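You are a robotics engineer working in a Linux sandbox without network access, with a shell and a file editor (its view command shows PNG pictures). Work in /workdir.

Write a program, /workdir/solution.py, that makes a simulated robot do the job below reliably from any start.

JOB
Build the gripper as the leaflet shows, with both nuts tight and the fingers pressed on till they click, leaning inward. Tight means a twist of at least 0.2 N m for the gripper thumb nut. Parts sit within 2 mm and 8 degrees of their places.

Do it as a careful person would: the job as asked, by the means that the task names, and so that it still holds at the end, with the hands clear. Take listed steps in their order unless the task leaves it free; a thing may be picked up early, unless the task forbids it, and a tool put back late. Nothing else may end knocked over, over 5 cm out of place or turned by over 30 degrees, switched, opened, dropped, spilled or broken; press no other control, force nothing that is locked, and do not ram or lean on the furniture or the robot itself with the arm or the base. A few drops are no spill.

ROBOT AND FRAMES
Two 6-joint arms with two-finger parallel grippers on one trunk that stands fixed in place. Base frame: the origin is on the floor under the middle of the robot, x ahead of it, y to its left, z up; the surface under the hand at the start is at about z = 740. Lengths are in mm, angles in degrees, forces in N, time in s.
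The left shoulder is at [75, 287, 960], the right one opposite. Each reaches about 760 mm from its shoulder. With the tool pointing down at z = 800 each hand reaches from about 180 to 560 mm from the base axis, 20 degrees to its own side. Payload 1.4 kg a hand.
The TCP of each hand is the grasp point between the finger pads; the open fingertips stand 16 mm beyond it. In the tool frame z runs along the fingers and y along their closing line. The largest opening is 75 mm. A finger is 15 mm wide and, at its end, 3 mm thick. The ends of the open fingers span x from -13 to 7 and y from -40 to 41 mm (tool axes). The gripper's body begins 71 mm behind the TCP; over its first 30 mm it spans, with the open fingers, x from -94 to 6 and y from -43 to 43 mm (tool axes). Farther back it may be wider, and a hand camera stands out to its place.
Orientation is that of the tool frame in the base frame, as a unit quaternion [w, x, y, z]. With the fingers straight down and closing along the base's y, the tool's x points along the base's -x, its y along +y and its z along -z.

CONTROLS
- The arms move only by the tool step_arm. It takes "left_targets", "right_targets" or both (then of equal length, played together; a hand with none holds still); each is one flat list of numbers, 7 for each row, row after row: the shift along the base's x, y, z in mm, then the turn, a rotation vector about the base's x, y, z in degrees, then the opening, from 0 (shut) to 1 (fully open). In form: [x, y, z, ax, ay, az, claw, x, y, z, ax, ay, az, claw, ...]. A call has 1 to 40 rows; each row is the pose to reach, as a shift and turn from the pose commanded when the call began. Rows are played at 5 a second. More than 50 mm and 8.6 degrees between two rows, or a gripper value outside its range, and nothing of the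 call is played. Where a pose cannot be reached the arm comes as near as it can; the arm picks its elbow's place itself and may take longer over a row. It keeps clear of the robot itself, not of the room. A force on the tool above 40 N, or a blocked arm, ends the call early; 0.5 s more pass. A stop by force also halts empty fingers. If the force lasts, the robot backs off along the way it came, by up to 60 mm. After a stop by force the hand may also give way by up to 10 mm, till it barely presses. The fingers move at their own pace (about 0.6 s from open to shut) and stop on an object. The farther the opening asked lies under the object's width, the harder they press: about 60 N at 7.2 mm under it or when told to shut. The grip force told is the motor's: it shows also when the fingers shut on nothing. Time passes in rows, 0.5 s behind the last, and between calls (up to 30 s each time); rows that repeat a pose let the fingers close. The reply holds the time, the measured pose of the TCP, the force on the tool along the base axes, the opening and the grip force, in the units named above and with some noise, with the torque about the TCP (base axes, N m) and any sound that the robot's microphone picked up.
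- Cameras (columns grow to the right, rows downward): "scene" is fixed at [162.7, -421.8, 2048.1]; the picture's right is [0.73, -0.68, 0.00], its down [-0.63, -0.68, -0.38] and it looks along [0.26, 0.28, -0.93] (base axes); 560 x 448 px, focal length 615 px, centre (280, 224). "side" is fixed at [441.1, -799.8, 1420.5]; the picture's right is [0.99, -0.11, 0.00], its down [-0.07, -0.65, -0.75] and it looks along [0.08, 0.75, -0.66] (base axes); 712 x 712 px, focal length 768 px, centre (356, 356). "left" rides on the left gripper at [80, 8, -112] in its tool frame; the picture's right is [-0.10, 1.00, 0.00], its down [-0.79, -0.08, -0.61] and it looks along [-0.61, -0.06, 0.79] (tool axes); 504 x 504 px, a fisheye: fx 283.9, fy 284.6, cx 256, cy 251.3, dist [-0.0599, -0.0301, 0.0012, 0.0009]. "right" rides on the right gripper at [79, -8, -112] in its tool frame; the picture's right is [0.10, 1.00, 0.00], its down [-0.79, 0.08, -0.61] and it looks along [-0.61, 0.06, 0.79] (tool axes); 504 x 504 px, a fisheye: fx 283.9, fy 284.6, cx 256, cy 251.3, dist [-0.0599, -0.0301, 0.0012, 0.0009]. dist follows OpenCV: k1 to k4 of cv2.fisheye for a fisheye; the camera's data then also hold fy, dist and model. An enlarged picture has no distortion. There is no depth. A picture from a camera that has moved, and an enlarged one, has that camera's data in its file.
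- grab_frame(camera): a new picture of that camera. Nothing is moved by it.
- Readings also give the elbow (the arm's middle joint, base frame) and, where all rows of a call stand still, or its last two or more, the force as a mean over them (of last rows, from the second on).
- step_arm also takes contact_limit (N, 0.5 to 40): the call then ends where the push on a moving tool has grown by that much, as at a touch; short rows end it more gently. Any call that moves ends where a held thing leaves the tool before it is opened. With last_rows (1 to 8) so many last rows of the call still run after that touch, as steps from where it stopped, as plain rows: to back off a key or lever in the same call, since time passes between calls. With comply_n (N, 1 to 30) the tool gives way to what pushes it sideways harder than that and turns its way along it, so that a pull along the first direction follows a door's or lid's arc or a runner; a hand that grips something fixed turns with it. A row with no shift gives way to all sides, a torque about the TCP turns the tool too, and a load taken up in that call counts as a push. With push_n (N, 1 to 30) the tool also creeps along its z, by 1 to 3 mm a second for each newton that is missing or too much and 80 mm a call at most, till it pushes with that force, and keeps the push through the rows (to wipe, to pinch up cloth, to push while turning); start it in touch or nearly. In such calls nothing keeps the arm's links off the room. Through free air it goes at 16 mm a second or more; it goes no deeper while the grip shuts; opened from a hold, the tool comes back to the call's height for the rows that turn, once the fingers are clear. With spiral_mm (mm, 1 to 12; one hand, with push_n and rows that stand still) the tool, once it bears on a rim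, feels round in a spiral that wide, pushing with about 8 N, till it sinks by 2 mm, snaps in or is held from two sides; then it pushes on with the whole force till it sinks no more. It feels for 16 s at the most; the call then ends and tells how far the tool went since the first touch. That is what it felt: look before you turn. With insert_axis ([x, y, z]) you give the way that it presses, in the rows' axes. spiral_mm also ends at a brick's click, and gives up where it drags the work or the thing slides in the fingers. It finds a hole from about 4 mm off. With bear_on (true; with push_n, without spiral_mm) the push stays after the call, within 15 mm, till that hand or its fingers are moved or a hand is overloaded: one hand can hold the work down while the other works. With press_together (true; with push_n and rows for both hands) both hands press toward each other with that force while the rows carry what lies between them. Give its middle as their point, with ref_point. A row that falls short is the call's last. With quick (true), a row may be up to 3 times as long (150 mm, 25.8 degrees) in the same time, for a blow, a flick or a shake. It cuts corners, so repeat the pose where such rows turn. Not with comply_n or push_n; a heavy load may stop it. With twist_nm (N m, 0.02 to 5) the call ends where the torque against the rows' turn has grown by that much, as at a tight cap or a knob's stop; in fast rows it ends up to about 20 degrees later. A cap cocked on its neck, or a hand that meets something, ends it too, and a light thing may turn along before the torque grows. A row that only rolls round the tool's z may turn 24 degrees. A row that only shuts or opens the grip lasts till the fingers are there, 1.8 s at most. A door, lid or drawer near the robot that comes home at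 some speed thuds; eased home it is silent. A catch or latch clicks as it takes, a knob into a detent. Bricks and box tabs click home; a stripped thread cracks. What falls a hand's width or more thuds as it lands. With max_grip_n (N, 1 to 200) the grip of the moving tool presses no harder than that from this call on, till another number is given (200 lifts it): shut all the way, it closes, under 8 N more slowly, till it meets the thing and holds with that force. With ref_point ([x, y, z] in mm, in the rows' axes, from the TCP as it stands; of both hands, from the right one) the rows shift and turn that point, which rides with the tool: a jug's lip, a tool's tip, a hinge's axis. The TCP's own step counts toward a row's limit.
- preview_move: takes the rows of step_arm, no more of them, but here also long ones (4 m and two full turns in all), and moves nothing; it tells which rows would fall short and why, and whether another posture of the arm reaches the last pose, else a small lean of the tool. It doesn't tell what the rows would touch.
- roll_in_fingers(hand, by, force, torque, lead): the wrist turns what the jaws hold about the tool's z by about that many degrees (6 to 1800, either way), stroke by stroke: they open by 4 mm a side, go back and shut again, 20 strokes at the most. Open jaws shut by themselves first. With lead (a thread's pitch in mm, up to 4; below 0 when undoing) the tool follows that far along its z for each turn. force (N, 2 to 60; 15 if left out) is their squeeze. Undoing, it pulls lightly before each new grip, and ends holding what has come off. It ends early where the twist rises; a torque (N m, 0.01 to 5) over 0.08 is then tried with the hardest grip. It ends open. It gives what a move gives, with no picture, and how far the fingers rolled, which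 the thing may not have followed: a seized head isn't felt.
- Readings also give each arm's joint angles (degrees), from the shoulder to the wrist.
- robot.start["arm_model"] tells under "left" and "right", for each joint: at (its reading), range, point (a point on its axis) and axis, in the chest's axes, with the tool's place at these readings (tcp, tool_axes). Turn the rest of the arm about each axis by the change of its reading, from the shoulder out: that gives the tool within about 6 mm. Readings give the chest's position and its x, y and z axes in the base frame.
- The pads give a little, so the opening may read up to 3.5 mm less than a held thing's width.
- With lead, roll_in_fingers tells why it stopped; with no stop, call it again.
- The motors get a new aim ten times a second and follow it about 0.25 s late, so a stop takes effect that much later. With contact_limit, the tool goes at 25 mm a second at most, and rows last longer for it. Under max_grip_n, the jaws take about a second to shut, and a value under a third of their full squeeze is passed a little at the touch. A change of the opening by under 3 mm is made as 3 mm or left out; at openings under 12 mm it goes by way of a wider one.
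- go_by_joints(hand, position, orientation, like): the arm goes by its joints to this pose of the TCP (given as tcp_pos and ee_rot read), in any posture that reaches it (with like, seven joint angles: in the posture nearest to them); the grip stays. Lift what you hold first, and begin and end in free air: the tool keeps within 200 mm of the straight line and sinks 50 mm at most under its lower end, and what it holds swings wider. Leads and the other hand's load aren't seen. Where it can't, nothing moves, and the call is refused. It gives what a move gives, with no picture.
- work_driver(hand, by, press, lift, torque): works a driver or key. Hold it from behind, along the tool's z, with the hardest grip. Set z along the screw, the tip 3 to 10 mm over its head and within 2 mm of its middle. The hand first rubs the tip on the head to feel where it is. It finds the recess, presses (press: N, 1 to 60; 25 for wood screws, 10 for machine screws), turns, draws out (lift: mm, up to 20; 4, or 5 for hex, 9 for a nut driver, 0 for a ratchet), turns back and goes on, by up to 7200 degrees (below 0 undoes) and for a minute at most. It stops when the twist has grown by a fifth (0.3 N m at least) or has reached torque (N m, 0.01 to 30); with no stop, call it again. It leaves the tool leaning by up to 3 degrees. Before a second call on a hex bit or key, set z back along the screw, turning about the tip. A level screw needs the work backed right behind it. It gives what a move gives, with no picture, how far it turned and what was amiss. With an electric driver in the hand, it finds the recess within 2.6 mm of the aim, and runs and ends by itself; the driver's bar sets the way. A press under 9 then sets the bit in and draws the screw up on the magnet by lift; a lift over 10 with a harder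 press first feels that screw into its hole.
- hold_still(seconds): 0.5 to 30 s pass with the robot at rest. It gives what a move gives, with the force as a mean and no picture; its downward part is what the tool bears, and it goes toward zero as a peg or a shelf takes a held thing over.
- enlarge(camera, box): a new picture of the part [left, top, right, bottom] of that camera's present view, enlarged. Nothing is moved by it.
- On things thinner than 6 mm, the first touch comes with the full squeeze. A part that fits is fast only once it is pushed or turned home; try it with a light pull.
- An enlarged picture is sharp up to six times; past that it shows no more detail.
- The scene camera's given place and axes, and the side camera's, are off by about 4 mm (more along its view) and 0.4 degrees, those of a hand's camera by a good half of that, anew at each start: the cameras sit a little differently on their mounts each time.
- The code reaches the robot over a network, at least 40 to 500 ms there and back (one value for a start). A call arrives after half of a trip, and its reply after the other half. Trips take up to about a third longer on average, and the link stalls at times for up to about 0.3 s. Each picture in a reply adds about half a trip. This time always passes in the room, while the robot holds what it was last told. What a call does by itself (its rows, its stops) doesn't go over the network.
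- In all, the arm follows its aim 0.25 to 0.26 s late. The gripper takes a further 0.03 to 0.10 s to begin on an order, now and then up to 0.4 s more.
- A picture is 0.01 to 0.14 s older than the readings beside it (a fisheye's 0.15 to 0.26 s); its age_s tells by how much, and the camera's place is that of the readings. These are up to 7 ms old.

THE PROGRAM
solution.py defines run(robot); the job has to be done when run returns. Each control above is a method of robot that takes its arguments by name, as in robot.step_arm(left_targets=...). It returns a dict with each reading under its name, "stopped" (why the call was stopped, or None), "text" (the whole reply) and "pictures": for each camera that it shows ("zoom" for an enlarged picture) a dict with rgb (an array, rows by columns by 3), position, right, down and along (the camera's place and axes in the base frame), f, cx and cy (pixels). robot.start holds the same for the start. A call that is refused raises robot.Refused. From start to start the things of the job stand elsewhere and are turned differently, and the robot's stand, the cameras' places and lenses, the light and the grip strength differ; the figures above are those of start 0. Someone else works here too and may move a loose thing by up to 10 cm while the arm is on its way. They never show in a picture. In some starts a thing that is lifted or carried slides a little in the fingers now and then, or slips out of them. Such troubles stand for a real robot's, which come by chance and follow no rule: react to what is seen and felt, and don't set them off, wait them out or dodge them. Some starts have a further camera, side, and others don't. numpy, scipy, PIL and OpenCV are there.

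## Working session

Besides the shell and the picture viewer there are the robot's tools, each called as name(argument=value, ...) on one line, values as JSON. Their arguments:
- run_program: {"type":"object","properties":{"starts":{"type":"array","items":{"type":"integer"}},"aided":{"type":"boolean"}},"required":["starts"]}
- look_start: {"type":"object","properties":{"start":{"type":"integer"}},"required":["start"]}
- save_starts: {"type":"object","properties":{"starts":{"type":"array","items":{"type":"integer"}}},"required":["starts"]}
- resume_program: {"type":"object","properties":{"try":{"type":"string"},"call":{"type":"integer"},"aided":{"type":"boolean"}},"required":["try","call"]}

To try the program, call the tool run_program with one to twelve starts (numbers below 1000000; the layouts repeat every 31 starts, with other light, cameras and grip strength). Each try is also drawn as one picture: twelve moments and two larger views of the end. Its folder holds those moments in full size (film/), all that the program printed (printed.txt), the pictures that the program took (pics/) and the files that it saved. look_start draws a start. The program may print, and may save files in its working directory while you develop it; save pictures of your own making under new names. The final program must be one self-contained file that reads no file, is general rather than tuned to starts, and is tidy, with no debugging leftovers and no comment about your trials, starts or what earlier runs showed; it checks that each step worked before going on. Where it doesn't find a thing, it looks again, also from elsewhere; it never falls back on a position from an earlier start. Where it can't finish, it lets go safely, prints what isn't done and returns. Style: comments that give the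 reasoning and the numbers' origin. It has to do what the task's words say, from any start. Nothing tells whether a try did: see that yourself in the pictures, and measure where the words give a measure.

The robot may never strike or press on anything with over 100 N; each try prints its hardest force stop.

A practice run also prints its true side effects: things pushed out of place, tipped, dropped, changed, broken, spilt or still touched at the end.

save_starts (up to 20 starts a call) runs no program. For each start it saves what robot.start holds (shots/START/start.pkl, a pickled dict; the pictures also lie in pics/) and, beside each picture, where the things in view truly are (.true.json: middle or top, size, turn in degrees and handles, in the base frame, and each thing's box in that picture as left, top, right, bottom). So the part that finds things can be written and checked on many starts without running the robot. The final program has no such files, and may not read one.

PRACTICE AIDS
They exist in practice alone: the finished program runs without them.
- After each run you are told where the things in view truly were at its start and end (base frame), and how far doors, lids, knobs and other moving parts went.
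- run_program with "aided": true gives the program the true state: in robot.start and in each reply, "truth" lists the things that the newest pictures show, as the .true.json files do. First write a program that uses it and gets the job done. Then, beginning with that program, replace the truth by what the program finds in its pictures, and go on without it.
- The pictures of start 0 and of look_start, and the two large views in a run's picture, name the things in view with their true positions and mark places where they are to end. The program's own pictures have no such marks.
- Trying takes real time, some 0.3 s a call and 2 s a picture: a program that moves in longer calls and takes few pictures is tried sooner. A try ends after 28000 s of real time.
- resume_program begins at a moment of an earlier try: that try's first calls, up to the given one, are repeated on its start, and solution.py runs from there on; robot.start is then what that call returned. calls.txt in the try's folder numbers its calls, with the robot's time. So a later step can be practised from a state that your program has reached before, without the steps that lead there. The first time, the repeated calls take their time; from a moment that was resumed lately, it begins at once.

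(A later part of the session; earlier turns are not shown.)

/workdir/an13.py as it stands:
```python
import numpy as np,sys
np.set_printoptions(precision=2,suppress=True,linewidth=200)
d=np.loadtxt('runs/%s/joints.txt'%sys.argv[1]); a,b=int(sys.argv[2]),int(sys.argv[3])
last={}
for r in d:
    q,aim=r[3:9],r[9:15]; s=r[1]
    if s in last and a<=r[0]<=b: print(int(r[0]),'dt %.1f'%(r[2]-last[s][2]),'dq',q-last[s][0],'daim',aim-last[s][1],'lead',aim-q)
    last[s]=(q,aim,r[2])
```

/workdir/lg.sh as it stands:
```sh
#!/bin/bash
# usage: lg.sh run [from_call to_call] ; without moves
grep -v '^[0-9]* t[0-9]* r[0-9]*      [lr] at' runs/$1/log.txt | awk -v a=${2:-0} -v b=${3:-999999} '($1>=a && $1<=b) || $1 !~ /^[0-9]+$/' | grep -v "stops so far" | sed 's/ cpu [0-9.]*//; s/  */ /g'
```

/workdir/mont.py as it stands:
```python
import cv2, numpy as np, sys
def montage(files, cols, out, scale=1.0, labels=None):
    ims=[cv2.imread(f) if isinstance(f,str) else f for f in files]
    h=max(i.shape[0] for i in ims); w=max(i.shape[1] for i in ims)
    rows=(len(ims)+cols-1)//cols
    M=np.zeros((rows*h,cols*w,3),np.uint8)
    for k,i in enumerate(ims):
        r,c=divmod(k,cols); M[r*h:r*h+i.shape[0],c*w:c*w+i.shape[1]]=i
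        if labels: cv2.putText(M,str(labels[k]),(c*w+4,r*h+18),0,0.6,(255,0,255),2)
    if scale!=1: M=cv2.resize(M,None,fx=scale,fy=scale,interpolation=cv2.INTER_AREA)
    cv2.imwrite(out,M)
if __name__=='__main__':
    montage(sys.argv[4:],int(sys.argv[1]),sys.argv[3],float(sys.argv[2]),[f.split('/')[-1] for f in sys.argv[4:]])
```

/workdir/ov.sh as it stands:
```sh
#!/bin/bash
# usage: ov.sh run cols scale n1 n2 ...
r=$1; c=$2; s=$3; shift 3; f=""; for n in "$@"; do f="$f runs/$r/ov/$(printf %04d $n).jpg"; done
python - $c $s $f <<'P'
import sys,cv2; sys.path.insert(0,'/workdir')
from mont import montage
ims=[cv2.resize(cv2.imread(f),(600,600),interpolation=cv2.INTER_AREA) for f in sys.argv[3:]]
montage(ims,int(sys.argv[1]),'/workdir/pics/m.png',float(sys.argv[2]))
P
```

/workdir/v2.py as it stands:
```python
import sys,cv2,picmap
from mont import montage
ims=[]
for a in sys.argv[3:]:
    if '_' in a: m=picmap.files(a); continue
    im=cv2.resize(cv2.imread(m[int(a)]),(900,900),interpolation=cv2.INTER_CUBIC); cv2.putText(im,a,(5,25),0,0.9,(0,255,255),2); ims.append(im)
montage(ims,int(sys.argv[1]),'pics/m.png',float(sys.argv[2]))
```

```bash
cd /workdir; python an13.py 030_start1002 849 860; echo; python an13.py 030_start1002 1537 1548; echo; python an13.py 030_start1002 1760 1777
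```

```text
849 dt 1.5 dq [-0.04  0.45  0.48 -1.25 -0.05 -0.07] daim [-0.06  0.74  0.31 -0.91 -0.23 -0.02] lead [-0.35  0.8   0.23 -0.37  0.3  -0.25]
850 dt 0.9 dq [-0.05  0.68  0.14 -0.15  0.03  0.1 ] daim [-0.05  0.49  0.   -0.12 -0.   -0.  ] lead [-0.35  0.61  0.09 -0.34  0.27 -0.35]
852 dt 1.4 dq [-0.01  0.21 -0.02 -0.1   0.08 -0.  ] daim [-0.01  0.24  0.   -0.22 -0.05 -0.01] lead [-0.35  0.64  0.12 -0.45  0.14 -0.36]
853 dt 0.9 dq [-0.02  0.28 -0.03  0.02 -0.06 -0.01] daim [-0.01  0.04  0.   -0.11 -0.05 -0.01] lead [-0.34  0.39  0.14 -0.57  0.16 -0.36]
854 dt 0.9 dq [-0.03  0.01  0.02 -0.1  -0.03 -0.01] daim [ 0.01 -0.02  0.   -0.15  0.    0.01] lead [-0.3   0.37  0.12 -0.62  0.19 -0.34]
855 dt 0.9 dq [ 0.01 -0.02  0.02 -0.08  0.05  0.01] daim [ 0.02 -0.01  0.   -0.12  0.    0.02] lead [-0.28  0.38  0.1  -0.66  0.14 -0.32]
856 dt 0.9 dq [0. 0. 0. 0. 0. 0.] daim [ 0.02 -0.01  0.   -0.08 -0.02  0.02] lead [-0.26  0.37  0.1  -0.74  0.12 -0.29]
857 dt 0.9 dq [-0.03  0.09 -0.   -0.41 -0.02 -0.01] daim [ 0.03  0.26  0.   -0.21 -0.02  0.03] lead [-0.2   0.54  0.1  -0.54  0.13 -0.26]
858 dt 0.9 dq [ 0.01  0.04  0.05 -0.36  0.    0.01] daim [ 0.03  0.24  0.    0.   -0.03  0.03] lead [-0.18  0.74  0.06 -0.18  0.1  -0.23]
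859 dt 0.8 dq [ 0.    0.05 -0.    0.11 -0.    0.  ] daim [ 0.03  0.25  0.    0.6  -0.03  0.03] lead [-0.15  0.95  0.06  0.31  0.07 -0.21]
860 dt 0.9 dq [-0.   -0.05  0.05 -0.09 -0.04 -0.  ] daim [ 0.03  0.25  0.    0.1  -0.03  0.03] lead [-0.12  1.24  0.01  0.5   0.09 -0.18]

1537 dt 1.4 dq [-0.09  0.37  0.59 -0.85  0.05 -0.01] daim [-0.05  0.65  0.32 -0.6  -0.01 -0.06] lead [-0.21  0.92 -0.04  0.08  0.16 -0.41]
1538 dt 1.0 dq [-0.04  0.72  0.1  -0.14 -0.07 -0.33] daim [-0.04  0.57  0.   -0.13  0.01 -0.06] lead [-0.21  0.76 -0.15  0.09  0.23 -0.14]
1540 dt 1.4 dq [ 0.01  0.31  0.02 -0.12  0.03  0.  ] daim [ 0.16  0.31  0.   -0.19  0.03  0.03] lead [-0.06  0.76 -0.17  0.02  0.24 -0.12]
1541 dt 0.9 dq [ 0.02  0.3  -0.    0.01 -0.03  0.19] daim [ 0.04  0.12  0.   -0.15  0.04  0.37] lead [-0.04  0.58 -0.16 -0.14  0.3   0.06]
1542 dt 0.8 dq [-0.01 -0.01  0.01  0.01 -0.01 -0.06] daim [ 0.03 -0.02  0.   -0.18  0.03  0.03] lead [-0.01  0.56 -0.17 -0.32  0.34  0.15]
1543 dt 0.9 dq [ 0.12  0.05 -0.08 -0.02  0.22 -0.02] daim [ 0.03 -0.02  0.   -0.19  0.03  0.03] lead [-0.1   0.49 -0.09 -0.49  0.15  0.19]
1544 dt 1.1 dq [-0.09  0.06  0.06 -0.2  -0.15  0.09] daim [ 0.06 -0.02  0.   -0.16 -0.02  0.06] lead [ 0.05  0.42 -0.15 -0.45  0.28  0.17]
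1545 dt 0.9 dq [ 0.07  0.05 -0.    0.01  0.08  0.02] daim [ 0.05  0.28  0.   -0.2   0.01  0.05] lead [ 0.04  0.65 -0.15 -0.66  0.21  0.2 ]
1546 dt 0.9 dq [ 0.    0.04 -0.02  0.01  0.    0.  ] daim [ 0.06  0.22  0.   -0.22 -0.01  0.06] lead [ 0.1   0.83 -0.13 -0.9   0.2   0.25]
1547 dt 0.9 dq [ 0.07 -0.02  0.   -0.02 -0.02  0.09] daim [ 0.06  0.22  0.   -0.23 -0.01  0.06] lead [ 0.1   1.07 -0.13 -1.1   0.21  0.22]
1548 dt 0.9 dq [ 0.08  0.02 -0.01 -0.01  0.05  0.09] daim [ 0.06  0.22  0.   -0.2  -0.    0.01] lead [ 0.08  1.27 -0.12 -1.3   0.15  0.15]

1760 dt 0.8 dq [-0.07  0.27  1.13 -0.77  0.01 -0.  ] daim [-0.01  0.29  0.58 -0.53  0.02  0.04] lead [ 0.04  0.69  0.02 -0.14  0.16  0.35]
1761 dt 0.9 dq [ 0.01  0.01 -0.02 -0.02 -0.    0.  ] daim [-0.01 -0.02  0.   -0.13  0.03  0.03] lead [ 0.02  0.66  0.04 -0.25  0.19  0.38]
1762 dt 0.9 dq [-0.06  0.01  0.03  0.   -0.   -0.02] daim [-0.01 -0.01  0.   -0.12  0.02  0.03] lead [ 0.07  0.64  0.02 -0.37  0.21  0.43]
1763 dt 1.1 dq [ 0.21 -0.02 -0.04 -0.31  0.15  0.2 ] daim [-0.01 -0.02  0.   -0.13  0.03  0.04] lead [-0.15  0.64  0.05 -0.18  0.09  0.27]
1765 dt 1.4 dq [-0.06  0.02  0.09 -0.26  0.03  0.13] daim [ 0.03  0.27  0.   -0.11 -0.25  0.02] lead [-0.06  0.88 -0.04 -0.03 -0.19  0.15]
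1766 dt 0.9 dq [ 0.01  0.36 -0.01  0.05  0.01 -0.12] daim [ 0.02  0.21  0.   -0.05 -0.03  0.01] lead [-0.04  0.73 -0.03 -0.13 -0.22  0.29]
1767 dt 0.9 dq [-0.01  0.   -0.   -0.   -0.01  0.06] daim [ 0.03 -0.01  0.   -0.05 -0.03  0.02] lead [ 0.    0.72 -0.03 -0.18 -0.24  0.25]
1768 dt 0.8 dq [ 0.12  0.12  0.   -0.01 -0.    0.04] daim [ 0.02 -0.01  0.   -0.05 -0.03  0.02] lead [-0.1   0.59 -0.03 -0.22 -0.27  0.23]
1769 dt 0.9 dq [0. 0. 0. 0. 0. 0.] daim [ 0.06 -0.01  0.   -0.07 -0.03  0.03] lead [-0.04  0.58 -0.03 -0.29 -0.3   0.26]
1770 dt 1.0 dq [ 0.05  0.    0.31 -0.59 -0.2  -0.01] daim [ 0.03 -0.01  0.   -0.07 -0.03  0.03] lead [-0.06  0.57 -0.34  0.23 -0.13  0.3 ]
1771 dt 0.9 dq [-0.15 -0.02  0.1  -0.2  -0.03  0.04] daim [0.03 0.28 0.   0.   0.02 0.02] lead [ 0.12  0.87 -0.44  0.43 -0.08  0.29]
1772 dt 0.9 dq [ 0.    0.02  0.09  0.2   0.02 -0.13] daim [0.02 0.25 0.   0.49 0.21 0.01] lead [ 0.13  1.1  -0.52  0.73  0.12  0.42]
1773 dt 0.9 dq [ 0.13  0.01  0.03 -0.1   0.01  0.08] daim [ 0.02  0.23  0.   -0.52  0.03  0.02] lead [ 0.02  1.32 -0.56  0.3   0.14  0.36]
1774 dt 0.9 dq [-0.2   0.05 -0.02  0.   -0.02 -0.04] daim [ 0.03  0.23  0.   -0.07  0.03  0.03] lead [ 0.25  1.51 -0.54  0.23  0.18  0.42]
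1775 dt 0.8 dq [ 0.09 -0.01  0.02 -0.06  0.01  0.09] daim [ 0.02  0.23  0.   -0.07  0.03  0.01] lead [ 0.18  1.75 -0.55  0.22  0.2   0.34]
1776 dt 0.9 dq [ 0.09  0.02  0.    0.09  0.04 -0.03] daim [ 0.02  0.24  0.   -0.06  0.03  0.02] lead [ 0.11  1.96 -0.56  0.07  0.19  0.39]
1777 dt 0.9 dq [ 0.03  0.07 -0.08 -0.02 -0.01  0.01] daim [ 0.02  0.23  0.   -0.08  0.01  0.02] lead [ 0.09  2.12 -0.48 -0.    0.21  0.39]
```

```bash
cd /workdir; ./lg.sh 030_start1002 1712 1778 | cut -c1-130; ./lg.sh 030_start1002 2120 2215 | cut -c1-130;  ./ov.sh 030_start1002 3 0.8 437 438 443 449 451 448
```

```text
1715 t1885 r2733 m424 finger +0 held q 0.55 n 211 d [-0.00 -0.13 0.28 -0.01 -0.16 -0.05] sd [0.08 0.21 0.32] sw 0.2%
1715 t1885 r2733 m425 body +11 q 0.67 n 87 d [0.04 -0.28 0.24 -0.05 -0.04 0.27] sd [0.19 0.21 0.20] sw 0.1%
1715 t1885 r2733 m426 slider +0 NONE d [0.00 0.00 0.00 0.00 0.00 0.00] sd [0.22 0.41 0.29] sw -0.6%
1715 t1885 r2733 touched finger [1.23 1.54 1.61 0.49 -0.60 -0.31]
1717 t1888 r2739 press 7.70 [0.24 0.25 -0.18 0.11 -0.06 -0.08] 19.00
1718 t1889 r2742 press 7.60 [-0.14 -0.33 -1.36 0.33 -0.20 -0.08] 19.00
1719 t1890 r2745 press 11.10 [-0.02 -0.12 -1.68 0.34 -0.30 -0.06] 19.00
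1720 t1890 r2748 press 11.30 [-0.17 -0.24 -2.14 0.40 -0.32 -0.06] 19.00
1721 t1891 r2751 TEXT heard: snap
1721 t1891 r2751 press 13.50 [-1.03 -0.32 -2.97 0.55 -0.41 0.04] 19.00
1722 t1892 r2754 press 14.30 [-1.06 -0.17 -3.34 0.58 -0.43 0.06] 19.00
1729 t1899 r2765 m427 body +12 q 0.61 n 182 d [-0.69 -0.20 -0.15 -0.05 0.06 -0.08] sd [0.17 0.18 0.23] sw 0.1%
1729 t1899 r2765 m428 slider +0 NONE d [0.00 0.00 0.00 0.00 0.00 0.00] sd [0.18 0.24 0.34] sw -0.3%
1729 t1899 r2766 m429 slider +0 q 0.72 n 16 d [-0.21 0.16 -0.01 0.00 0.02 0.04] sd [0.15 0.24 0.38] sw -0.6%
1729 t1899 r2766 m430 finger +0 q 0.60 n 184 d [0.49 0.34 0.18 -0.11 -0.09 0.37] sd [0.17 0.40 0.84] sw -0.0%
1729 t1899 r2766 m431 finger +0 q 0.66 n 197 d [-0.08 -0.23 -0.07 -0.12 -0.12 -0.04] sd [0.13 0.16 0.43] sw 0.1%
1730 t1899 r2767 m432 finger +0 q 0.61 n 186 d [0.19 0.13 0.07 0.05 -0.19 0.06] sd [0.11 0.24 0.51] sw 0.3%
1730 t1899 r2767 BUILT finger True [0.72 0.33 0.13 -0.11 -0.26 0.42] True
1730 t1899 r2767 CHECKPOINT 1730 step 13 tip 1
1730 t1899 r2768 PLAN tip right cost 2.29 width 21.00 goal 1 tilt 0.08 0.62
1732 t1907 r2774 m433 tip +0 q 0.80 n 106 d [-0.24 0.72 -0.80 0.05 0.09 -0.05] sd [0.13 0.20 0.38] sw -0.9%
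1737 t1911 r2778 m434 tip +0 q 0.79 n 106 d [0.12 -0.11 -0.13 0.05 0.03 -0.07] sd [0.12 0.18 0.30] sw -0.7%
1740 t1913 r2780 m435 tip +0 q 0.80 n 106 d [0.07 -0.17 -0.12 0.05 0.03 -0.06] sd [0.11 0.17 0.26] sw -0.6%
1751 t1924 r2792 m436 tip +0 held q 0.73 n 70 d [0.68 -2.34 -1.34 -2.67 -0.20 -0.18] sd [0.14 0.33 0.48] sw 2.0%
1751 t1924 r2792 CHECKPOINT 1751 held tip
1753 t1932 r2807 m437 body +12 q 0.61 n 245 d [-0.29 -0.27 -0.47 -0.03 -0.01 -0.04] sd [0.18 0.18 0.24] sw 0.1%
1753 t1932 r2807 m438 slider +0 NONE d [0.00 0.00 0.00 0.00 0.00 0.00] sd [0.20 0.24 0.36] sw -0.3%
1753 t1932 r2807 m439 slider +0 q 0.69 n 15 d [0.14 0.64 0.22 0.03 -0.02 0.01] sd [0.21 0.25 0.39] sw -0.6%
1753 t1932 r2807 m440 finger +0 q 0.55 n 269 d [-0.26 -0.15 -0.31 0.03 0.01 -0.05] sd [0.22 0.29 0.53] sw 0.0%
1753 t1932 r2807 m441 finger +0 q 0.64 n 278 d [-0.07 -0.22 -0.05 0.02 0.02 -0.01] sd [0.17 0.17 0.43] sw -0.0%
1754 t1932 r2809 m442 tip +0 held q 0.74 n 69 d [-0.05 -0.05 0.16 0.07 -0.05 -0.02] sd [0.09 0.22 0.36] sw 2.2%
1758 t1937 r2815 m443 tip +0 held q 0.72 n 69 d [-0.04 -0.05 0.14 -0.02 0.03 0.03] sd [0.07 0.19 0.30] sw 2.3%
1758 t1937 r2815 m444 body +12 q 0.70 n 115 d [0.56 -0.07 0.32 0.01 -0.02 -0.02] sd [0.19 0.21 0.23] sw 0.1%
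1758 t1937 r2815 m445 finger +0 q 0.71 n 214 d [0.33 0.04 -0.05 -0.00 0.03 -0.01] sd [0.11 0.17 0.34] sw -0.0%
1764 t1942 r2823 m446 tip +0 held q 0.69 n 69 d [-0.02 -0.00 0.03 -0.02 0.05 0.01] sd [0.06 0.17 0.26] sw 2.4%
1764 t1942 r2823 m447 body +12 q 0.66 n 109 d [0.59 0.64 0.17 0.08 -0.08 -0.02] sd [0.17 0.19 0.20] sw 0.1%
1764 t1942 r2823 m448 finger +0 q 0.73 n 197 d [0.30 0.45 -0.05 0.02 -0.02 0.03] sd [0.10 0.16 0.29] sw 0.1%
1778 t1954 r2851 m449 tip +0 held q 0.68 n 69 d [-0.01 0.06 -0.10 -0.06 0.09 0.01] sd [0.09 0.24 0.41] sw 2.4%
1778 t1954 r2851 m450 body +12 q 0.65 n 121 d [-0.88 -1.42 -0.26 -0.13 0.10 0.07] sd [0.20 0.21 0.20] sw 0.1%
1778 t1954 r2851 m451 finger +0 q 0.72 n 193 d [-0.25 -0.34 0.00 -0.01 -0.01 0.18] sd [0.11 0.16 0.26] sw 0.1%
1778 t1954 r2851 touched tip [0.84 1.19 18.56 0.53 -0.33 -0.12]
2120 t2265 r3695 m551 tip +0 q 0.80 n 84 d [0.43 0.28 0.06 0.09 -0.12 -0.02] sd [0.17 0.18 0.40] sw 0.3%
2126 t2270 r3700 m552 tip +0 q 0.74 n 106 d [0.08 0.15 -0.01 0.09 -0.10 0.04] sd [0.16 0.16 0.31] sw 0.3%
2130 t2273 r3703 m553 tip +0 q 0.84 n 106 d [-0.16 -0.37 -0.07 -0.12 0.10 -0.09] sd [0.15 0.14 0.25] sw 0.2%
2146 t2288 r3716 m554 tip +0 held q 0.80 n 89 d [0.33 0.24 0.05 0.87 -1.35 -0.19] sd [0.24 0.23 0.46] sw 2.7%
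2146 t2288 r3716 CHECKPOINT 2146 held tip
2148 t2294 r3727 m555 body +12 q 0.62 n 247 d [-0.09 -1.14 -0.42 -0.11 -0.01 -0.00] sd [0.18 0.18 0.24] sw 0.1%
2148 t2294 r3727 m556 slider +0 NONE d [0.00 0.00 0.00 0.00 0.00 0.00] sd [0.19 0.25 0.36] sw -0.3%
2148 t2294 r3727 m557 slider +0 NONE d [0.00 0.00 0.00 0.00 0.00 0.00] sd [0.21 0.29 0.40] sw -0.6%
2148 t2294 r3727 m558 finger +0 q 0.54 n 271 d [-0.07 -0.11 -0.07 0.04 -0.00 -0.17] sd [0.19 0.26 0.45] sw -0.5%
2148 t2294 r3727 m559 finger +0 q 0.63 n 278 d [-0.16 -0.30 -0.04 -0.02 0.02 -0.03] sd [0.13 0.15 0.23] sw 0.2%
2149 t2294 r3728 m560 tip +0 held q 0.78 n 78 d [-0.02 0.08 0.02 0.34 -0.04 0.08] sd [0.08 0.22 0.33] sw 2.8%
2154 t2299 r3737 m561 tip +0 held q 0.77 n 77 d [-0.00 0.02 -0.00 0.14 0.00 0.04] sd [0.07 0.18 0.28] sw 2.9%
2154 t2299 r3737 m562 body +12 q 0.65 n 116 d [0.53 -0.74 -0.14 -0.08 -0.02 -0.05] sd [0.19 0.20 0.22] sw 0.1%
2154 t2299 r3737 m563 finger +0 q 0.70 n 221 d [0.19 -0.17 0.01 0.01 0.02 -0.05] sd [0.10 0.14 0.22] sw 0.1%
2160 t2304 r3744 m564 tip +0 held q 0.76 n 76 d [-0.01 0.02 0.01 0.09 -0.00 0.03] sd [0.06 0.15 0.24] sw 2.9%
2160 t2304 r3744 m565 body +12 q 0.65 n 111 d [-0.01 -0.19 -0.17 -0.04 0.01 -0.01] sd [0.15 0.18 0.20] sw 0.1%
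2160 t2304 r3744 m566 finger +0 q 0.72 n 200 d [-0.01 -0.06 -0.04 0.00 0.01 -0.03] sd [0.09 0.14 0.20] sw 0.1%
2171 t2313 r3769 m567 tip +0 held q 0.78 n 76 d [-0.00 0.09 -0.04 0.25 -0.02 0.00] sd [0.08 0.23 0.38] sw 2.9%
2171 t2313 r3769 m568 body +12 q 0.66 n 107 d [-0.50 0.36 -0.22 -0.04 0.03 0.14] sd [0.19 0.21 0.20] sw 0.1%
2171 t2313 r3769 m569 finger +0 q 0.72 n 189 d [-0.12 0.24 -0.04 0.00 -0.01 -0.05] sd [0.11 0.14 0.19] sw 0.1%
2171 t2313 r3769 touched tip [0.09 -0.15 20.28 0.48 -0.31 0.32]
2185 t2325 r3809 m570 tip +0 held q 0.77 n 76 d [-0.00 0.05 -0.08 0.04 0.03 -0.05] sd [0.09 0.24 0.40] sw 2.9%
2185 t2325 r3809 m571 body +12 q 0.67 n 111 d [0.24 -0.30 -0.18 -0.03 0.02 0.08] sd [0.20 0.21 0.20] sw 0.1%
2185 t2325 r3809 m572 finger +0 q 0.72 n 189 d [-0.01 -0.11 -0.04 0.01 -0.01 -0.04] sd [0.11 0.14 0.19] sw 0.1%
2185 t2325 r3809 touched tip [0.41 0.08 20.36 0.19 -0.17 -0.06]
2192 t2331 r3830 m573 tip +0 held q 0.77 n 73 d [-0.00 0.03 -0.05 -0.03 0.02 0.03] sd [0.09 0.24 0.40] sw 2.9%
2192 t2331 r3830 m574 body +12 q 0.65 n 112 d [0.04 -0.39 -0.18 -0.04 0.07 -0.00] sd [0.19 0.21 0.19] sw 0.1%
2192 t2331 r3830 m575 finger +0 q 0.72 n 189 d [0.03 -0.17 -0.03 0.01 0.01 -0.03] sd [0.11 0.14 0.19] sw 0.1%
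2192 t2331 r3830 touched tip [0.54 0.04 20.33 -0.22 0.06 0.15]
```

View /workdir/pics/m.png

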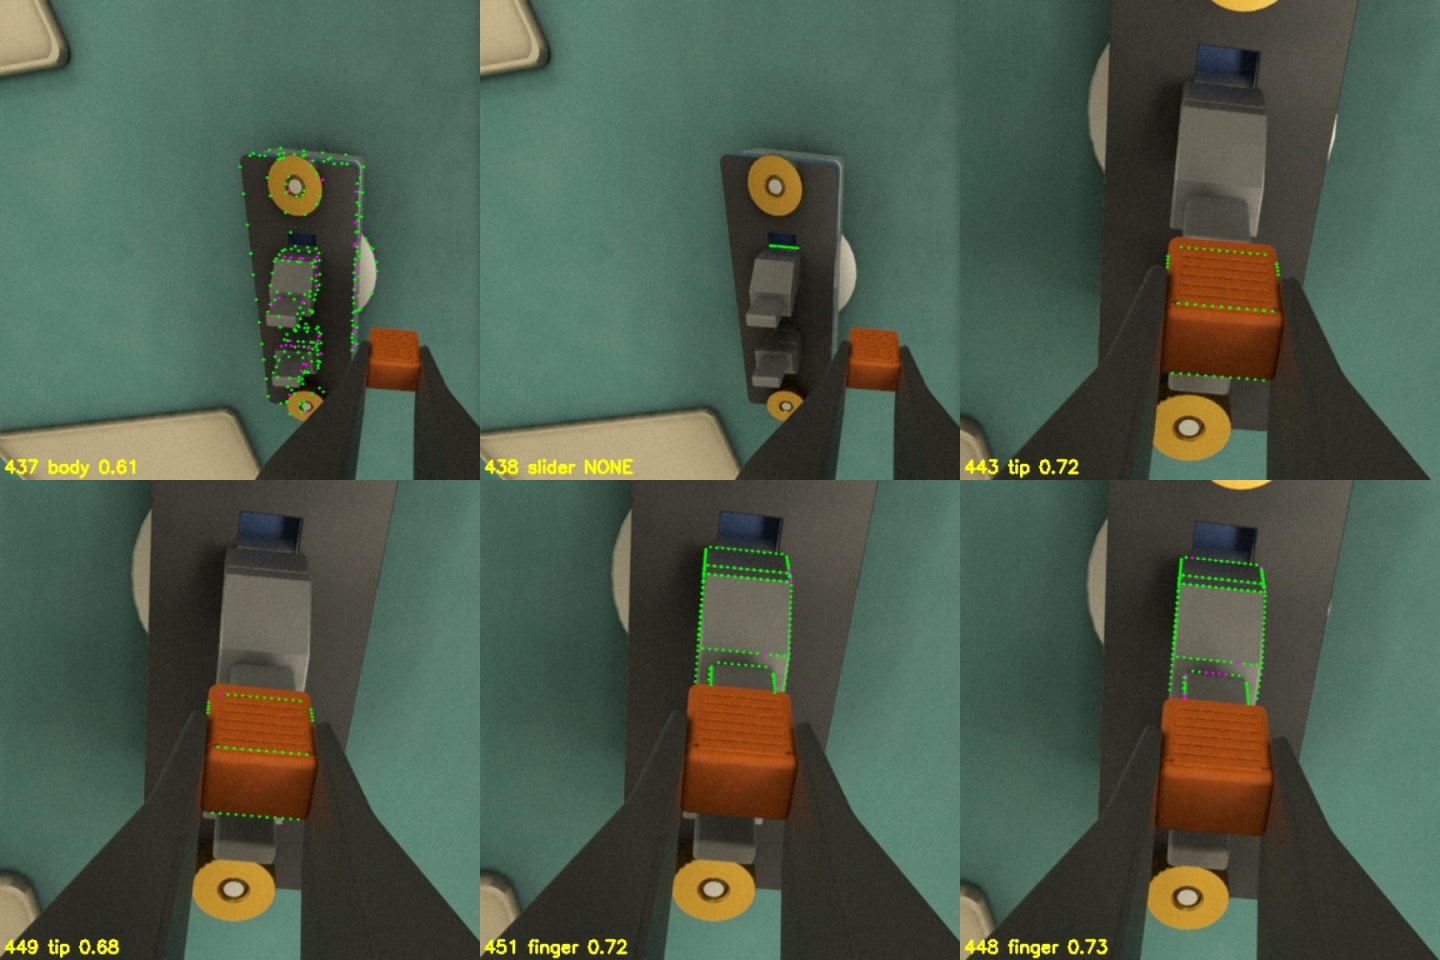

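```bash
cd /workdir; python v2.py 3 0.6 030_start1002 1737 1740 1751 2130 2146 2160; cat src/b_shape.py
```

```text
from a_geom import *
# ---------------------------------------------------------------------------------------------
# Shapes: convex prisms, less convex holes. A shape knows its edges, to be fitted to pictures,
# and its volume, to tell what it hides and what it would touch.
# ---------------------------------------------------------------------------------------------
class Solid:
    """The convex hull of some corners."""

    def __init__(self, corners):
        self.corners = np.array(corners, float)
        planes = np.unique(np.round(ConvexHull(self.corners).equations, 5), axis=0)
        self.normals, self.offsets = planes[:, :3], -planes[:, 3]

    def depth(self, points):
        """How far points lie inside; negative outside."""
        return np.min(self.offsets - points @ self.normals.T, -1)

    def crossing(self, start, ways, grow):
        """Where the rays start + t * ways enter and leave the solid, grown by so many mm."""
        rate = ways @ self.normals.T
        rate = np.where(np.abs(rate) < 1e-9, 1e-9, rate)
        t = (self.offsets + grow - self.normals @ start) / rate
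        return np.where(rate < 0, t, -np.inf).max(1), np.where(rate > 0, t, np.inf).min(1)

    def edges(self, pitch):
        """Rows of [point, tangent, normal, other normal, radius, side]. side is +-1 for the two
        outlines of a cylinder, whose point lies on the axis, and 0 for a true edge."""
        on_face = np.abs(self.corners @ self.normals.T - self.offsets) < 0.01
        rows = []
        for i, j in zip(*np.triu_indices(len(self.corners), 1)):
            faces = self.normals[on_face[i] & on_face[j]]
            if len(faces) == 2:
                rows += edge_rows(self.corners[i], self.corners[j], *faces, pitch)
        return np.array(rows)


def edge_rows(a, b, n1, n2, pitch, radius=0.0, side=0):
    count = max(1, int(round(norm(b - a) / pitch + 0.01)))
    return [np.r_[a + s * (b - a), unit(b - a), n1, n2, radius, side]
            for s in (np.arange(count) + 0.5) / count]


class Prism(Solid):
    """A convex outline (counter-clockwise) drawn out from z0 to z1.

    corner and fillet are the radii of its upright and of its level edges; frame places it."""

    def __init__(self, outline, z0, z1, corner=0.0, fillet=0.0, frame=np.eye(4), is_round=False):
        super().__init__(apply(frame, [[*p, z] for z in (z0, z1) for p in outline]))
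        self.outline, self.z0, self.z1 = np.array(outline, float), z0, z1
        self.corner, self.fillet, self.frame, self.is_round = corner, fillet, frame, is_round

    def edges(self, pitch):
        ring = np.c_[self.outline, np.zeros(len(self.outline))]
        sides = np.cross(unit(np.roll(ring, -1, 0) - ring), Z)
        low, high = Z * (self.z0 + self.fillet), Z * (self.z1 - self.fillet)
        rows = []
        for i, (a, b, n) in enumerate(zip(ring, np.roll(ring, -1, 0), sides)):
            trim = unit(b - a) * self.corner
            for z, up in ((self.z0, -Z), (self.z1, Z)):
                rows += edge_rows(a + trim + Z * z, b - trim + Z * z, n, up, pitch, self.fillet)
            if not self.is_round:
                rows += edge_rows(a + low, a + high, sides[i - 1], n, pitch, self.corner)
        if self.is_round:
            middle = ring.mean(0)
            radius = sides[0] @ (ring[0] - middle)
            for side in (-1, 1):
                rows += edge_rows(middle + low, middle + high, X, X, pitch, radius, side)
        rows = np.array(rows)
        rows[:, :3] = apply(self.frame, rows[:, :3])
        rows[:, 3:12] = (rows[:, 3:12].reshape(-1, 3) @ self.frame[:3, :3].T).reshape(-1, 9)
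        return rows


def box(x0, x1, y0, y1, z0, z1, corner=0.0, fillet=0.0, frame=np.eye(4)):
    return Prism([[x0, y0], [x1, y0], [x1, y1], [x0, y1]], z0, z1, corner, fillet, frame)


def cylinder(x, y, diameter, z0, z1, fillet=0.0):
    count = int(np.clip(2 * diameter, 16, 40))
    angles = np.arange(count) * 2 * np.pi / count
    radius = diameter / 2 / np.cos(np.pi / count)
    outline = np.c_[x + radius * np.cos(angles), y + radius * np.sin(angles)]
    return Prism(outline, z0, z1, 0.0, fillet, is_round=True)


class Shape:
    """seams are prisms whose level edges show as lines on a flat face. stress tells how many
    times each point of an edge is to count in a fit."""

    def __init__(self, solids, holes=(), seams=(), pitch=2.0, stress=lambda points: 1):
        self.solids, self.holes = list(solids), list(holes)
        self.corners = np.vstack([s.corners for s in self.solids])
        self.middle = (self.corners.min(0) + self.corners.max(0)) / 2
        self.half = np.ptp(self.corners, axis=0) / 2
        self.radius = np.linalg.norm(self.corners - self.middle, axis=1).max()
        rows = np.vstack([p.edges(pitch) for p in self.solids + self.holes])
        of_hole = np.arange(len(rows)) >= sum(len(p.edges(pitch)) for p in self.solids)
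        # Round a true edge, matter fills clearly more or clearly less than half of a small circle.
        angles = np.radians(np.arange(2.5, 360, 5))
        across = np.cross(rows[:, 3:6], rows[:, 6:9])
        probes = rows[:, None, :3] + 0.2 * (np.cos(angles)[:, None] * rows[:, None, 6:9]
                                            + np.sin(angles)[:, None] * across[:, None])
        filled = self.contains(probes).mean(1)
        is_outline = rows[:, 13] != 0
        keep = np.where(is_outline, ~of_hole, (np.abs(filled - 0.5) > 0.04) & (filled % 1 > 0))
        sharp = ~is_outline & (of_hole | (filled > 0.5))
        rows[sharp, 12] = 0
        rows = np.c_[rows, sharp][keep]
        for seam in seams:
            lines = seam.edges(pitch)
            lines = lines[np.abs(lines[:, 9:12] @ seam.frame[:3, 2]) > 0.9]
            rows = np.vstack([rows, np.c_[lines, np.ones(len(lines))]])
        rows = np.repeat(rows, stress(rows[:, :3]), 0)
        self.points, self.tangents, self.n1, self.n2 = np.split(rows[:, :12], 4, 1)
        self.radii, self.side, self.sharp = rows[:, 12], rows[:, 13], rows[:, 14] > 0
        self.skin = self.points[self.side == 0]
        # A hole's walls are those of its faces that have matter behind them.
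        self.walls = []
        for hole in self.holes:
            middle = hole.corners.mean(0)
            behind = middle + hole.normals * (hole.offsets - hole.normals @ middle + 0.2)[:, None]
            is_wall = self.contains(behind)
            self.walls.append((hole.normals[is_wall], hole.offsets[is_wall]))

    def contains(self, points):
        inside = np.any([s.depth(points) > 0 for s in self.solids], 0)
        for hole in self.holes:
            inside &= hole.depth(points) < 0
        return inside

    def distance(self, points):
        """How far points lie outside, at least; negative inside."""
        outside = np.min([-s.depth(points) for s in self.solids], 0)
        for normals, offsets in self.walls:
            outside = np.maximum(outside, np.min(offsets - points @ normals.T, -1))
        return outside

    def hides(self, eye, points, grow=-0.3):
        """Which of the points can't be seen from the eye; both are in the shape's frame."""
        ways = points - eye
        hidden = np.zeros(len(points), bool)
        to_middle = self.middle - eye
        near = np.linalg.norm(np.cross(unit(ways), to_middle), axis=1) < self.radius + grow + 1
        if not near.any():
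            return hidden
        ways = ways[near]
        voids = [hole.crossing(eye, ways, max(grow, 0) + 0.3) for hole in self.holes]
        for solid in self.solids:
            enter, leave = solid.crossing(eye, ways, grow)
            enter, leave = np.maximum(enter, 0), np.minimum(leave, 1)
            blocked = enter < leave
            for void_enter, void_leave in voids:
                blocked &= (enter < void_enter) | (leave > void_leave)
            hidden[near] |= blocked
        return hidden

    def edge_points(self, eye):
        """Where each edge shows to an eye, where it would if not rounded, and if it faces the eye."""
        view = unit(eye - self.points)
        facing1, facing2 = np.sum(view * self.n1, 1), np.sum(view * self.n2, 1)
        grazing = unit(np.cross(self.tangents, view))
        outward = unit(self.n1 + self.n2)
        is_round = self.side != 0
        sign = np.where(is_round, self.side, np.sign(np.sum(grazing * outward, 1)))
        is_outline = is_round | ((facing1 > 0) != (facing2 > 0))
        # A rounded edge is a cylinder: its outline lies where the view grazes it.
        to_axis = outward / np.sum(outward * self.n1, 1, keepdims=True) * ~is_round[:, None]
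        way = np.where(is_outline[:, None], grazing * sign[:, None], outward)
        points = self.points + self.radii[:, None] * (way - to_axis)
        # Within the outline, a well rounded edge shows only as a gleam, whose place shifts.
        faces = is_round | self.sharp | ((np.maximum(facing1, facing2) > 0.02)
                                         & (is_outline | (self.radii < 1.1)))
        return points, np.where(is_round[:, None], points, self.points), faces


def clearance(these, those, enough=10.0):
    """The least gap between two lists of (shape, pose), or enough if it is wider."""
    least = enough
    for a, at_a in these:
        for b, at_b in those:
            b_in_a = inv(at_a) @ at_b
            if norm(apply(b_in_a, b.middle) - a.middle) > a.radius + b.radius + least:
                continue
            for one, other, place in ((a, b, b_in_a), (b, a, inv(b_in_a))):
                points = apply(place, other.skin)
                points = points[np.all(np.abs(points - one.middle) < one.half + least, 1)]
                if len(points):
                    least = min(least, one.distance(points).min())
    return least
```

```bash
cd /workdir; cat src/c_view.py; cat dimfit.py | head -70
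```

```text
from b_shape import *
# ---------------------------------------------------------------------------------------------
# Pictures, and the fit of shapes to the edges in them
# ---------------------------------------------------------------------------------------------
class Picture:
    """A picture with its lens. Points are given to it in the camera's frame (right, down, along)."""

    def __init__(self, data):
        self.rgb = np.asarray(data["rgb"])
        self.size = np.array(self.rgb.shape[1::-1])
        axes = np.c_[data["right"], data["down"], data["along"]]
        self.told = pose(data["position"], Rotation.from_matrix(axes).as_matrix())
        self.focal = np.array([data["f"], data.get("fy", data["f"])], float)
        # The given centre counts from the picture's corner, pixel numbers from a pixel's middle.
        self.centre = np.array([data["cx"], data["cy"]], float) - 0.5
        self.dist = data.get("dist")
        self.is_fisheye = data.get("model") == "fisheye"
        self._tones, self._maps = None, {}

    def project(self, points):
        flat = points[..., :2] / np.maximum(points[..., 2:], 1e-3)
        if self.is_fisheye:
            radius = np.maximum(np.linalg.norm(flat, axis=-1, keepdims=True), 1e-9)
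            angle = np.arctan(radius)
            flat = flat / radius * angle * np.polyval([*self.dist[::-1], 1], angle ** 2)
        return flat * self.focal + self.centre

    def shows(self, pixels, margin=3):
        inside = np.all((pixels >= margin) & (pixels <= self.size - 1 - margin), -1)
        if self.is_fisheye:      # its picture is round
            inside &= np.linalg.norm((pixels - self.centre) / self.focal, axis=-1) < 0.9
        return inside

    def rays(self, pixels):
        """For a picture without distortion."""
        flat = (np.asarray(pixels, float) - self.centre) / self.focal
        return np.concatenate([flat, np.ones_like(flat[..., :1])], -1)

    @property
    def tones(self):
        """Brightness and two colour differences. The offset of 25 keeps the grain of dark parts
        down where a slope is taken as a share of the brightness."""
        if self._tones is None:
            r, g, b = cv2.split(self.rgb.astype(np.float32))
            tones = cv2.merge([(r + g + b) / 3 + 25, 0.8 * (r - g), 0.8 * (b - g)])
            self._tones = cv2.GaussianBlur(tones, (0, 0), 0.7)
        return self._tones

    def edge_maps(self, shrink):
        """For eight directions, how sure an edge across it is (0 to 1), in the shrunk picture."""
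        if shrink not in self._maps:
            small = cv2.resize(self.tones, None, fx=1 / shrink, fy=1 / shrink,
                               interpolation=cv2.INTER_AREA)
            gx, gy = (cv2.Sobel(small, cv2.CV_32F, *d, scale=1 / 8) for d in ((1, 0), (0, 1)))
            xx, xy, yy = ((a * b).sum(2) / small[..., 0] ** 2
                          for a, b in ((gx, gx), (gx, gy), (gy, gy)))
            maps = []
            for angle in np.arange(8) * np.pi / 8:
                c, s = np.float32(np.cos(angle)), np.float32(np.sin(angle))
                across = np.sqrt(np.maximum(c * c * xx + 2 * c * s * xy + s * s * yy, 0))
                along = np.sqrt(np.maximum(s * s * xx - 2 * c * s * xy + c * c * yy, 0))
                step = np.maximum(across - 1.5 * along, 0)
                sure = step ** 2 / (step ** 2 + 0.02 ** 2)
                # Less what is usual round there: a patch full of edges matches nothing in special.
                maps.append(cv2.GaussianBlur(sure, (0, 0), 0.7) - 0.7 * cv2.blur(sure, (11, 11)))
            self._maps[shrink] = np.array(maps)
        return self._maps[shrink]

    def find_edges(self, pixels, normals, reach):
        """The peaks of the colour's slope along each normal, within reach pixels:
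        their offsets and strengths (0 to 1), both of shape (points, candidates)."""
        steps = np.arange(-reach - 2, reach + 3, dtype=np.float32)
        tangents = normals[:, ::-1] * [1, -1]
        profile = 0
        for aside in (-1.5, 0, 1.5):
            at = (pixels + aside * tangents)[:, None] + steps[:, None] * normals[:, None]
            profile = profile + cv2.remap(self.tones, at.astype(np.float32), None, cv2.INTER_LINEAR,
                                          borderMode=cv2.BORDER_REPLICATE) / 3
        slope = np.linalg.norm(profile[:, 2:] - profile[:, :-2], axis=2) / 2
        before, here, after = slope[:, :-2], slope[:, 1:-1], slope[:, 2:]
        is_peak = (here > before) & (here >= after)
        offsets = steps[2:-2] + 0.5 * (before - after) / np.minimum(before - 2 * here + after, -1e-6)
        here = here / profile[:, 2:-2, 0]
        strengths = here ** 2 / (here ** 2 + 0.015 ** 2) * (0.6 + 0.4 * here / (here + 0.08))
        return np.where(is_peak, offsets, 0), strengths * is_peak


class Edges:
    """The edges of some shapes that a picture should show.

    parts is a list of (shape, pose) in one frame, which lies at where in the camera's frame.
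    screens, in the camera's frame, only hide; they are grown by margin, being less sure."""

    def __init__(self, picture, where, parts, screens=(), margin=1.0, most=500):
        eye = inv(where)[:3, 3]
        found = []
        for number, (shape, place) in enumerate(parts):
            points, keen, faces = shape.edge_points(apply(inv(place), eye))
            found.append(np.c_[apply(place, points), shape.tangents @ place[:3, :3].T,
                               apply(place, keen), np.full(len(points), number),
                               np.arange(len(points))][faces])
        found = np.vstack(found)
        ahead = apply(where, found[:, :3])
        found = found[picture.shows(picture.project(ahead)) & (ahead[:, 2] > 20)
                      & (unit(ahead)[:, 2] > 0.35)]
        found = found[np.linspace(0, len(found) - 1, min(len(found), 2 * most)).astype(int)]
        self.in_frame = len(found)
        for group, frame, grow in ((parts, np.eye(4), -0.3), (screens, where, margin)):
            for shape, place in group:
                back = inv(place) @ frame
                found = found[~shape.hides(apply(back, eye), apply(back, found[:, 6:9]), grow)]
        # An edge seen nearly end on gives no direction.
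        found = found[np.abs(np.sum(unit(found[:, :3] - eye) * found[:, 3:6], 1)) < 0.97]
        self.picture, self.points, self.tangents = picture, found[:, :3], found[:, 3:6]
        self.part, self.index = found[:, 9], found[:, 10]

    def __len__(self):
        return len(self.points)

    def project(self, where):
        """Their pixels and their normals in the picture."""
        pixels = self.picture.project(apply(where, self.points))
        along = self.picture.project(apply(where, self.points + 0.1 * self.tangents)) - pixels
        return pixels, unit(along[:, ::-1] * [1, -1])

    def rates(self, where, normals, about):
        """Pixels along the normals for each mm and degree that the shapes move in their frame."""
        pixels = self.picture.project(apply(where, self.points))
        per_mm = np.stack([np.sum((self.picture.project(apply(where, self.points + 0.01 * axis))
                                   - pixels) * normals, 1) / 0.01 for axis in (X, Y, Z)], 1)
        return np.c_[per_mm, np.radians(np.cross(self.points - about, per_mm))]

    def match(self, where, spread):
        """For each edge, the offset in pixels to the picture's edge that is likely the same,
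        when they are some spread pixels apart, and how much to trust it (0 to 1)."""
        pixels, normals = self.project(where)
        offsets, strengths = self.picture.find_edges(pixels, normals, int(np.ceil(2.5 * spread)))
        odds = strengths * np.exp(-0.5 * (offsets / spread) ** 2)
        total = odds.sum(1)
        offset = (odds * offsets).sum(1) / np.maximum(total, 1e-9)
        return offset, total / (total + 0.15), odds.max(1), normals

    def shift_scores(self, where, shrink, reach):
        """How well the edges match at each shift of up to reach pixels of the shrunk picture."""
        pixels, normals = self.project(where)
        maps = np.pad(self.picture.edge_maps(shrink), ((0, 0), (reach, reach), (reach, reach)))
        cells = np.round((pixels + 0.5) / shrink - 0.5).astype(int)
        cells = np.clip(cells, 0, np.array(maps.shape[:0:-1]) - 2 * reach - 1)
        channels = np.round(np.arctan2(normals[:, 1], normals[:, 0]) / (np.pi / 8)).astype(int) % 8
        windows = np.lib.stride_tricks.sliding_window_view(maps, (2 * reach + 1,) * 2, (1, 2))
        return windows[channels, cells[:, 1], cells[:, 0]].mean(0)


class Fit:
    """A pose found in pictures. quality (0 to 1) is the share of its edges that were found."""

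    def __init__(self, where, offset, information, quality, count):
        self.where, self.offset, self.information = where, offset, information
        self.quality, self.count = quality, count


def refine(pictures, where, parts, screens, doubt, about, offset=np.zeros(6), spreads=(4, 3, 2, 1.3)):
    """Pulls the parts onto the pictures' edges. The pictures are of one camera at one place.

    doubt is the 6 x 6 covariance of the parts' displacement from where, about that point."""
    prior = np.linalg.inv(doubt)
    information, quality = np.zeros((6, 6)), np.zeros(1)
    for number, spread in enumerate(spreads):
        if number in (0, len(spreads) - 1):
            now = where @ displaced(offset, about)
            seen = [e for e in (Edges(p, now, parts, screens) for p in pictures) if len(e) >= 6]
        for _ in range(2 if seen else 0):
            now = where @ displaced(offset, about)
            information, pull, quality = np.zeros((6, 6)), np.zeros(6), []
            for edges in seen:
                miss, trust, sure, normals = edges.match(now, spread)
                rates = edges.rates(now, normals, about)
                # Neighbours on an edge share their errors, so many points count as some 60.
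                trust = trust * min(1.0, 60 / len(edges)) / (0.4 * spread) ** 2
                information += rates.T @ (rates * trust[:, None])
                pull += rates.T @ (miss * trust)
                quality.append(sure)
            offset = offset + 1.2 * np.linalg.solve(information + prior, pull - prior @ offset)
            quality = np.concatenate(quality)
    return Fit(where @ displaced(offset, about), offset, information, float(quality.mean()),
               len(quality))


def locate(pictures, where, parts, screens, doubt, about, tries=3):
    """Like refine, but first searches all that the doubt allows, in the first picture."""
    picture = pictures[0]
    edges = Edges(picture, where, parts, screens, most=150)
    if len(edges) < 6:
        return Fit(where, np.zeros(6), np.zeros((6, 6)), 0.0, 0)
    # What each of six independent one-sigma displacements does in the picture: a shift of the
    # whole, which is searched at once, and a rest, whose largest two ways are tried step by step.
    root = np.linalg.cholesky(doubt)
    flow = np.stack([edges.rates(where, np.tile(axis, (len(edges), 1)), about) @ root
                     for axis in np.eye(2)], 1)
    shift = flow.mean(0)
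    unshift = shift.T @ np.linalg.inv(shift @ shift.T + 0.25 * np.eye(2))
    rest = (flow @ (np.eye(6) - unshift @ shift)).reshape(-1, 6) / np.sqrt(len(edges))
    _, sizes, ways = np.linalg.svd(rest, full_matrices=False)
    pixels, _ = edges.project(where)
    span = 3 * np.linalg.norm(shift, axis=1).max()
    shrink = int(np.clip(round(max(span / 30, np.ptp(pixels, axis=0).max() / 110)), 1, 5))
    reach = int(np.clip(span / shrink + 2, 3, 45))
    cells = np.stack(np.meshgrid(*[np.arange(-reach, reach + 1)] * 2), -1) * shrink
    counts = [int(min(limit, 2.6 * size / (1.3 * shrink))) for size, limit in zip(sizes, (6, 2))]
    peaks = []
    for a in np.arange(-counts[0], counts[0] + 1) * 2.6 / (counts[0] + 0.5):
        for b in np.arange(-counts[1], counts[1] + 1) * 2.6 / (counts[1] + 0.5):
            base = (np.eye(6) - unshift @ shift) @ (a * ways[0] + b * ways[1])
            sigmas = base + cells @ unshift.T
            scores = edges.shift_scores(where @ displaced(root @ base, about), shrink, reach)
            scores = (scores - 0.004 * np.sum(sigmas ** 2, -1)).astype(np.float32)
            is_peak = scores >= cv2.dilate(scores, np.ones((5, 5)))
            for k in np.argsort(-scores[is_peak])[:2]:
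                peaks.append((scores[is_peak][k], sigmas[is_peak][k]))
    peaks.sort(key=lambda peak: -peak[0])
    starts = []
    for score, sigmas in peaks:
        apart = [np.sqrt(np.mean((flow @ (sigmas - other)) ** 2)) for other in starts]
        if len(starts) < tries and score > 0.7 * peaks[0][0] and min(apart, default=99) > 2.5 * shrink:
            starts.append(sigmas)
    spreads = (2 * shrink + 2, 1.5 * shrink + 1.5, shrink + 1, 2, 1.3)
    fits = [refine(pictures, where, parts, screens, doubt, about, root @ sigmas, spreads)
            for sigmas in starts or [np.zeros(6)]]
    return max(fits, key=lambda fit: fit.quality - 0.003 * fit.offset @ np.linalg.solve(doubt, fit.offset))


import sys; sys.path.insert(0,'src')
from c_view import *
import pickle
from mont import montage
np.set_printoptions(precision=2,suppress=True,linewidth=150)
def draw(pic,E,where,sc=1.0,crop=True,im=None):
    if im is None: im=cv2.resize(pic.rgb[:,:,::-1],None,fx=sc,fy=sc,interpolation=cv2.INTER_CUBIC)
    px,n=E.project(where); off,w,best,_=E.match(where,1.2)
    px=(px+0.5)*sc-0.5
    for p,nn,b in zip(px,n,best):
        t=np.array([nn[1],-nn[0]])*1.5
        cv2.line(im,tuple(((p-t)*16).astype(int)),tuple(((p+t)*16).astype(int)),(0,255,0) if b>0.25 else (255,0,255),1,cv2.LINE_AA,4)
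    if crop and len(px):
        a=np.maximum(px.min(0)-15,0).astype(int); b=(px.max(0)+15).astype(int)
        im=im[a[1]:b[1],a[0]:b[0]]
    return im
def coarse(pic,where,shape,reach_mm=24):
    E=Edges(pic,where,[(shape,np.eye(4))])
    c=apply(where,shape.middle); s=pic.focal[0]/c[2]; shrink=max(1,int(round(s*0.7))); reach=int(reach_mm*s/shrink)
    S=E.shift_scores(where,shrink,reach); iy,ix=np.unravel_index(S.argmax(),S.shape)
    return shifted(where,np.array([ix-reach,iy-reach,0])*shrink/s)
def dimfit(make,p0,views,free,spreads=(6,4,3,2,2,1.5,1.2,1.2,1,1,1),sig=(10,10,3,.3,.3,1),dsig=3.0):
    """views: list of [pic, where]"""
    p=dict(p0); sh=make(p)
    for v in views: v[1]=coarse(v[0],v[1],sh)
    w0=[v[1].copy() for v in views]; acc=np.zeros((len(views),6))
    for it,sp in enumerate(spreads):
        sh=make(p); nv=len(views); n=6*nv+len(free)
        shs=[]
        for k in free:
            q=dict(p); q[k]+=1e-3; s2=make(q)
            if len(s2.points)!=len(sh.points):
                q[k]-=2e-3; s2=make(q); shs.append((s2,-1e-3))
            else: shs.append((s2,1e-3))
        H=np.zeros((n,n)); g=np.zeros(n); qual=[]
        for i,(pic,where) in enumerate(views):
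            E=Edges(pic,where,[(sh,np.eye(4))],most=2000)
            off,w,best,nor=E.match(where,sp); J=np.zeros((len(E),n)); J[:,6*i:6*i+6]=E.rates(where,nor,sh.middle)
            px,_=E.project(where); eye=inv(where)[:3,3]; idx=E.index.astype(int)
            for k,(s2,d) in enumerate(shs):
                if len(s2.points)!=len(sh.points): continue
                J[:,6*nv+k]=np.sum((pic.project(apply(where,s2.edge_points(eye)[0][idx]))-px)*nor,1)/d
            H+=J.T@(J*w[:,None])/sp**2; g+=J.T@(off*w)/sp**2; qual.append(best.mean())
            P=1/np.array(sig,float)**2; H[6*i:6*i+6,6*i:6*i+6]+=np.diag(P); g[6*i:6*i+6]-=P*acc[i]
        for k,nm in enumerate(free): H[6*nv+k,6*nv+k]+=1/dsig**2; g[6*nv+k]-=(p[nm]-p0[nm])/dsig**2
        d=np.linalg.solve(H,g)*1.3
        for i,v in enumerate(views):
            e=d[6*i:6*i+6]; acc[i]+=e; v[1]=v[1]@shifted(turned(np.eye(4),e[3:],sh.middle),e[:3])
        for k,nm in enumerate(free): p[nm]+=d[6*nv+k]
    sd=np.sqrt(np.diag(np.linalg.inv(H)))[6*nv:]
    print(' '.join('%s=%.2f(%.2f)'%(k,p[k],s) for k,s in zip(free,sd)),'q',np.array(qual))
    return p,make(p)
def views_of(name,make_pose,cams=('side','scene'),skip=()):
    from vz import load
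    V=[]
    for s,k,cam,t,pd in load():
        if t['name']==name and cam in cams and (s,k) not in skip:
            pic=Picture(pd); V.append([pic,inv(pic.told)@make_pose(t)])
    return V
def show(V,sh,out,sc,cols=4,size=None):
    ims=[draw(v[0],Edges(v[0],v[1],[(sh,np.eye(4))],most=2000),v[1],sc) for v in V]
    montage(ims,cols,out)
def upright(t): return level(t['centre'][0],t['centre'][1],t['foot_top_z'][0],t['yaw'])
```

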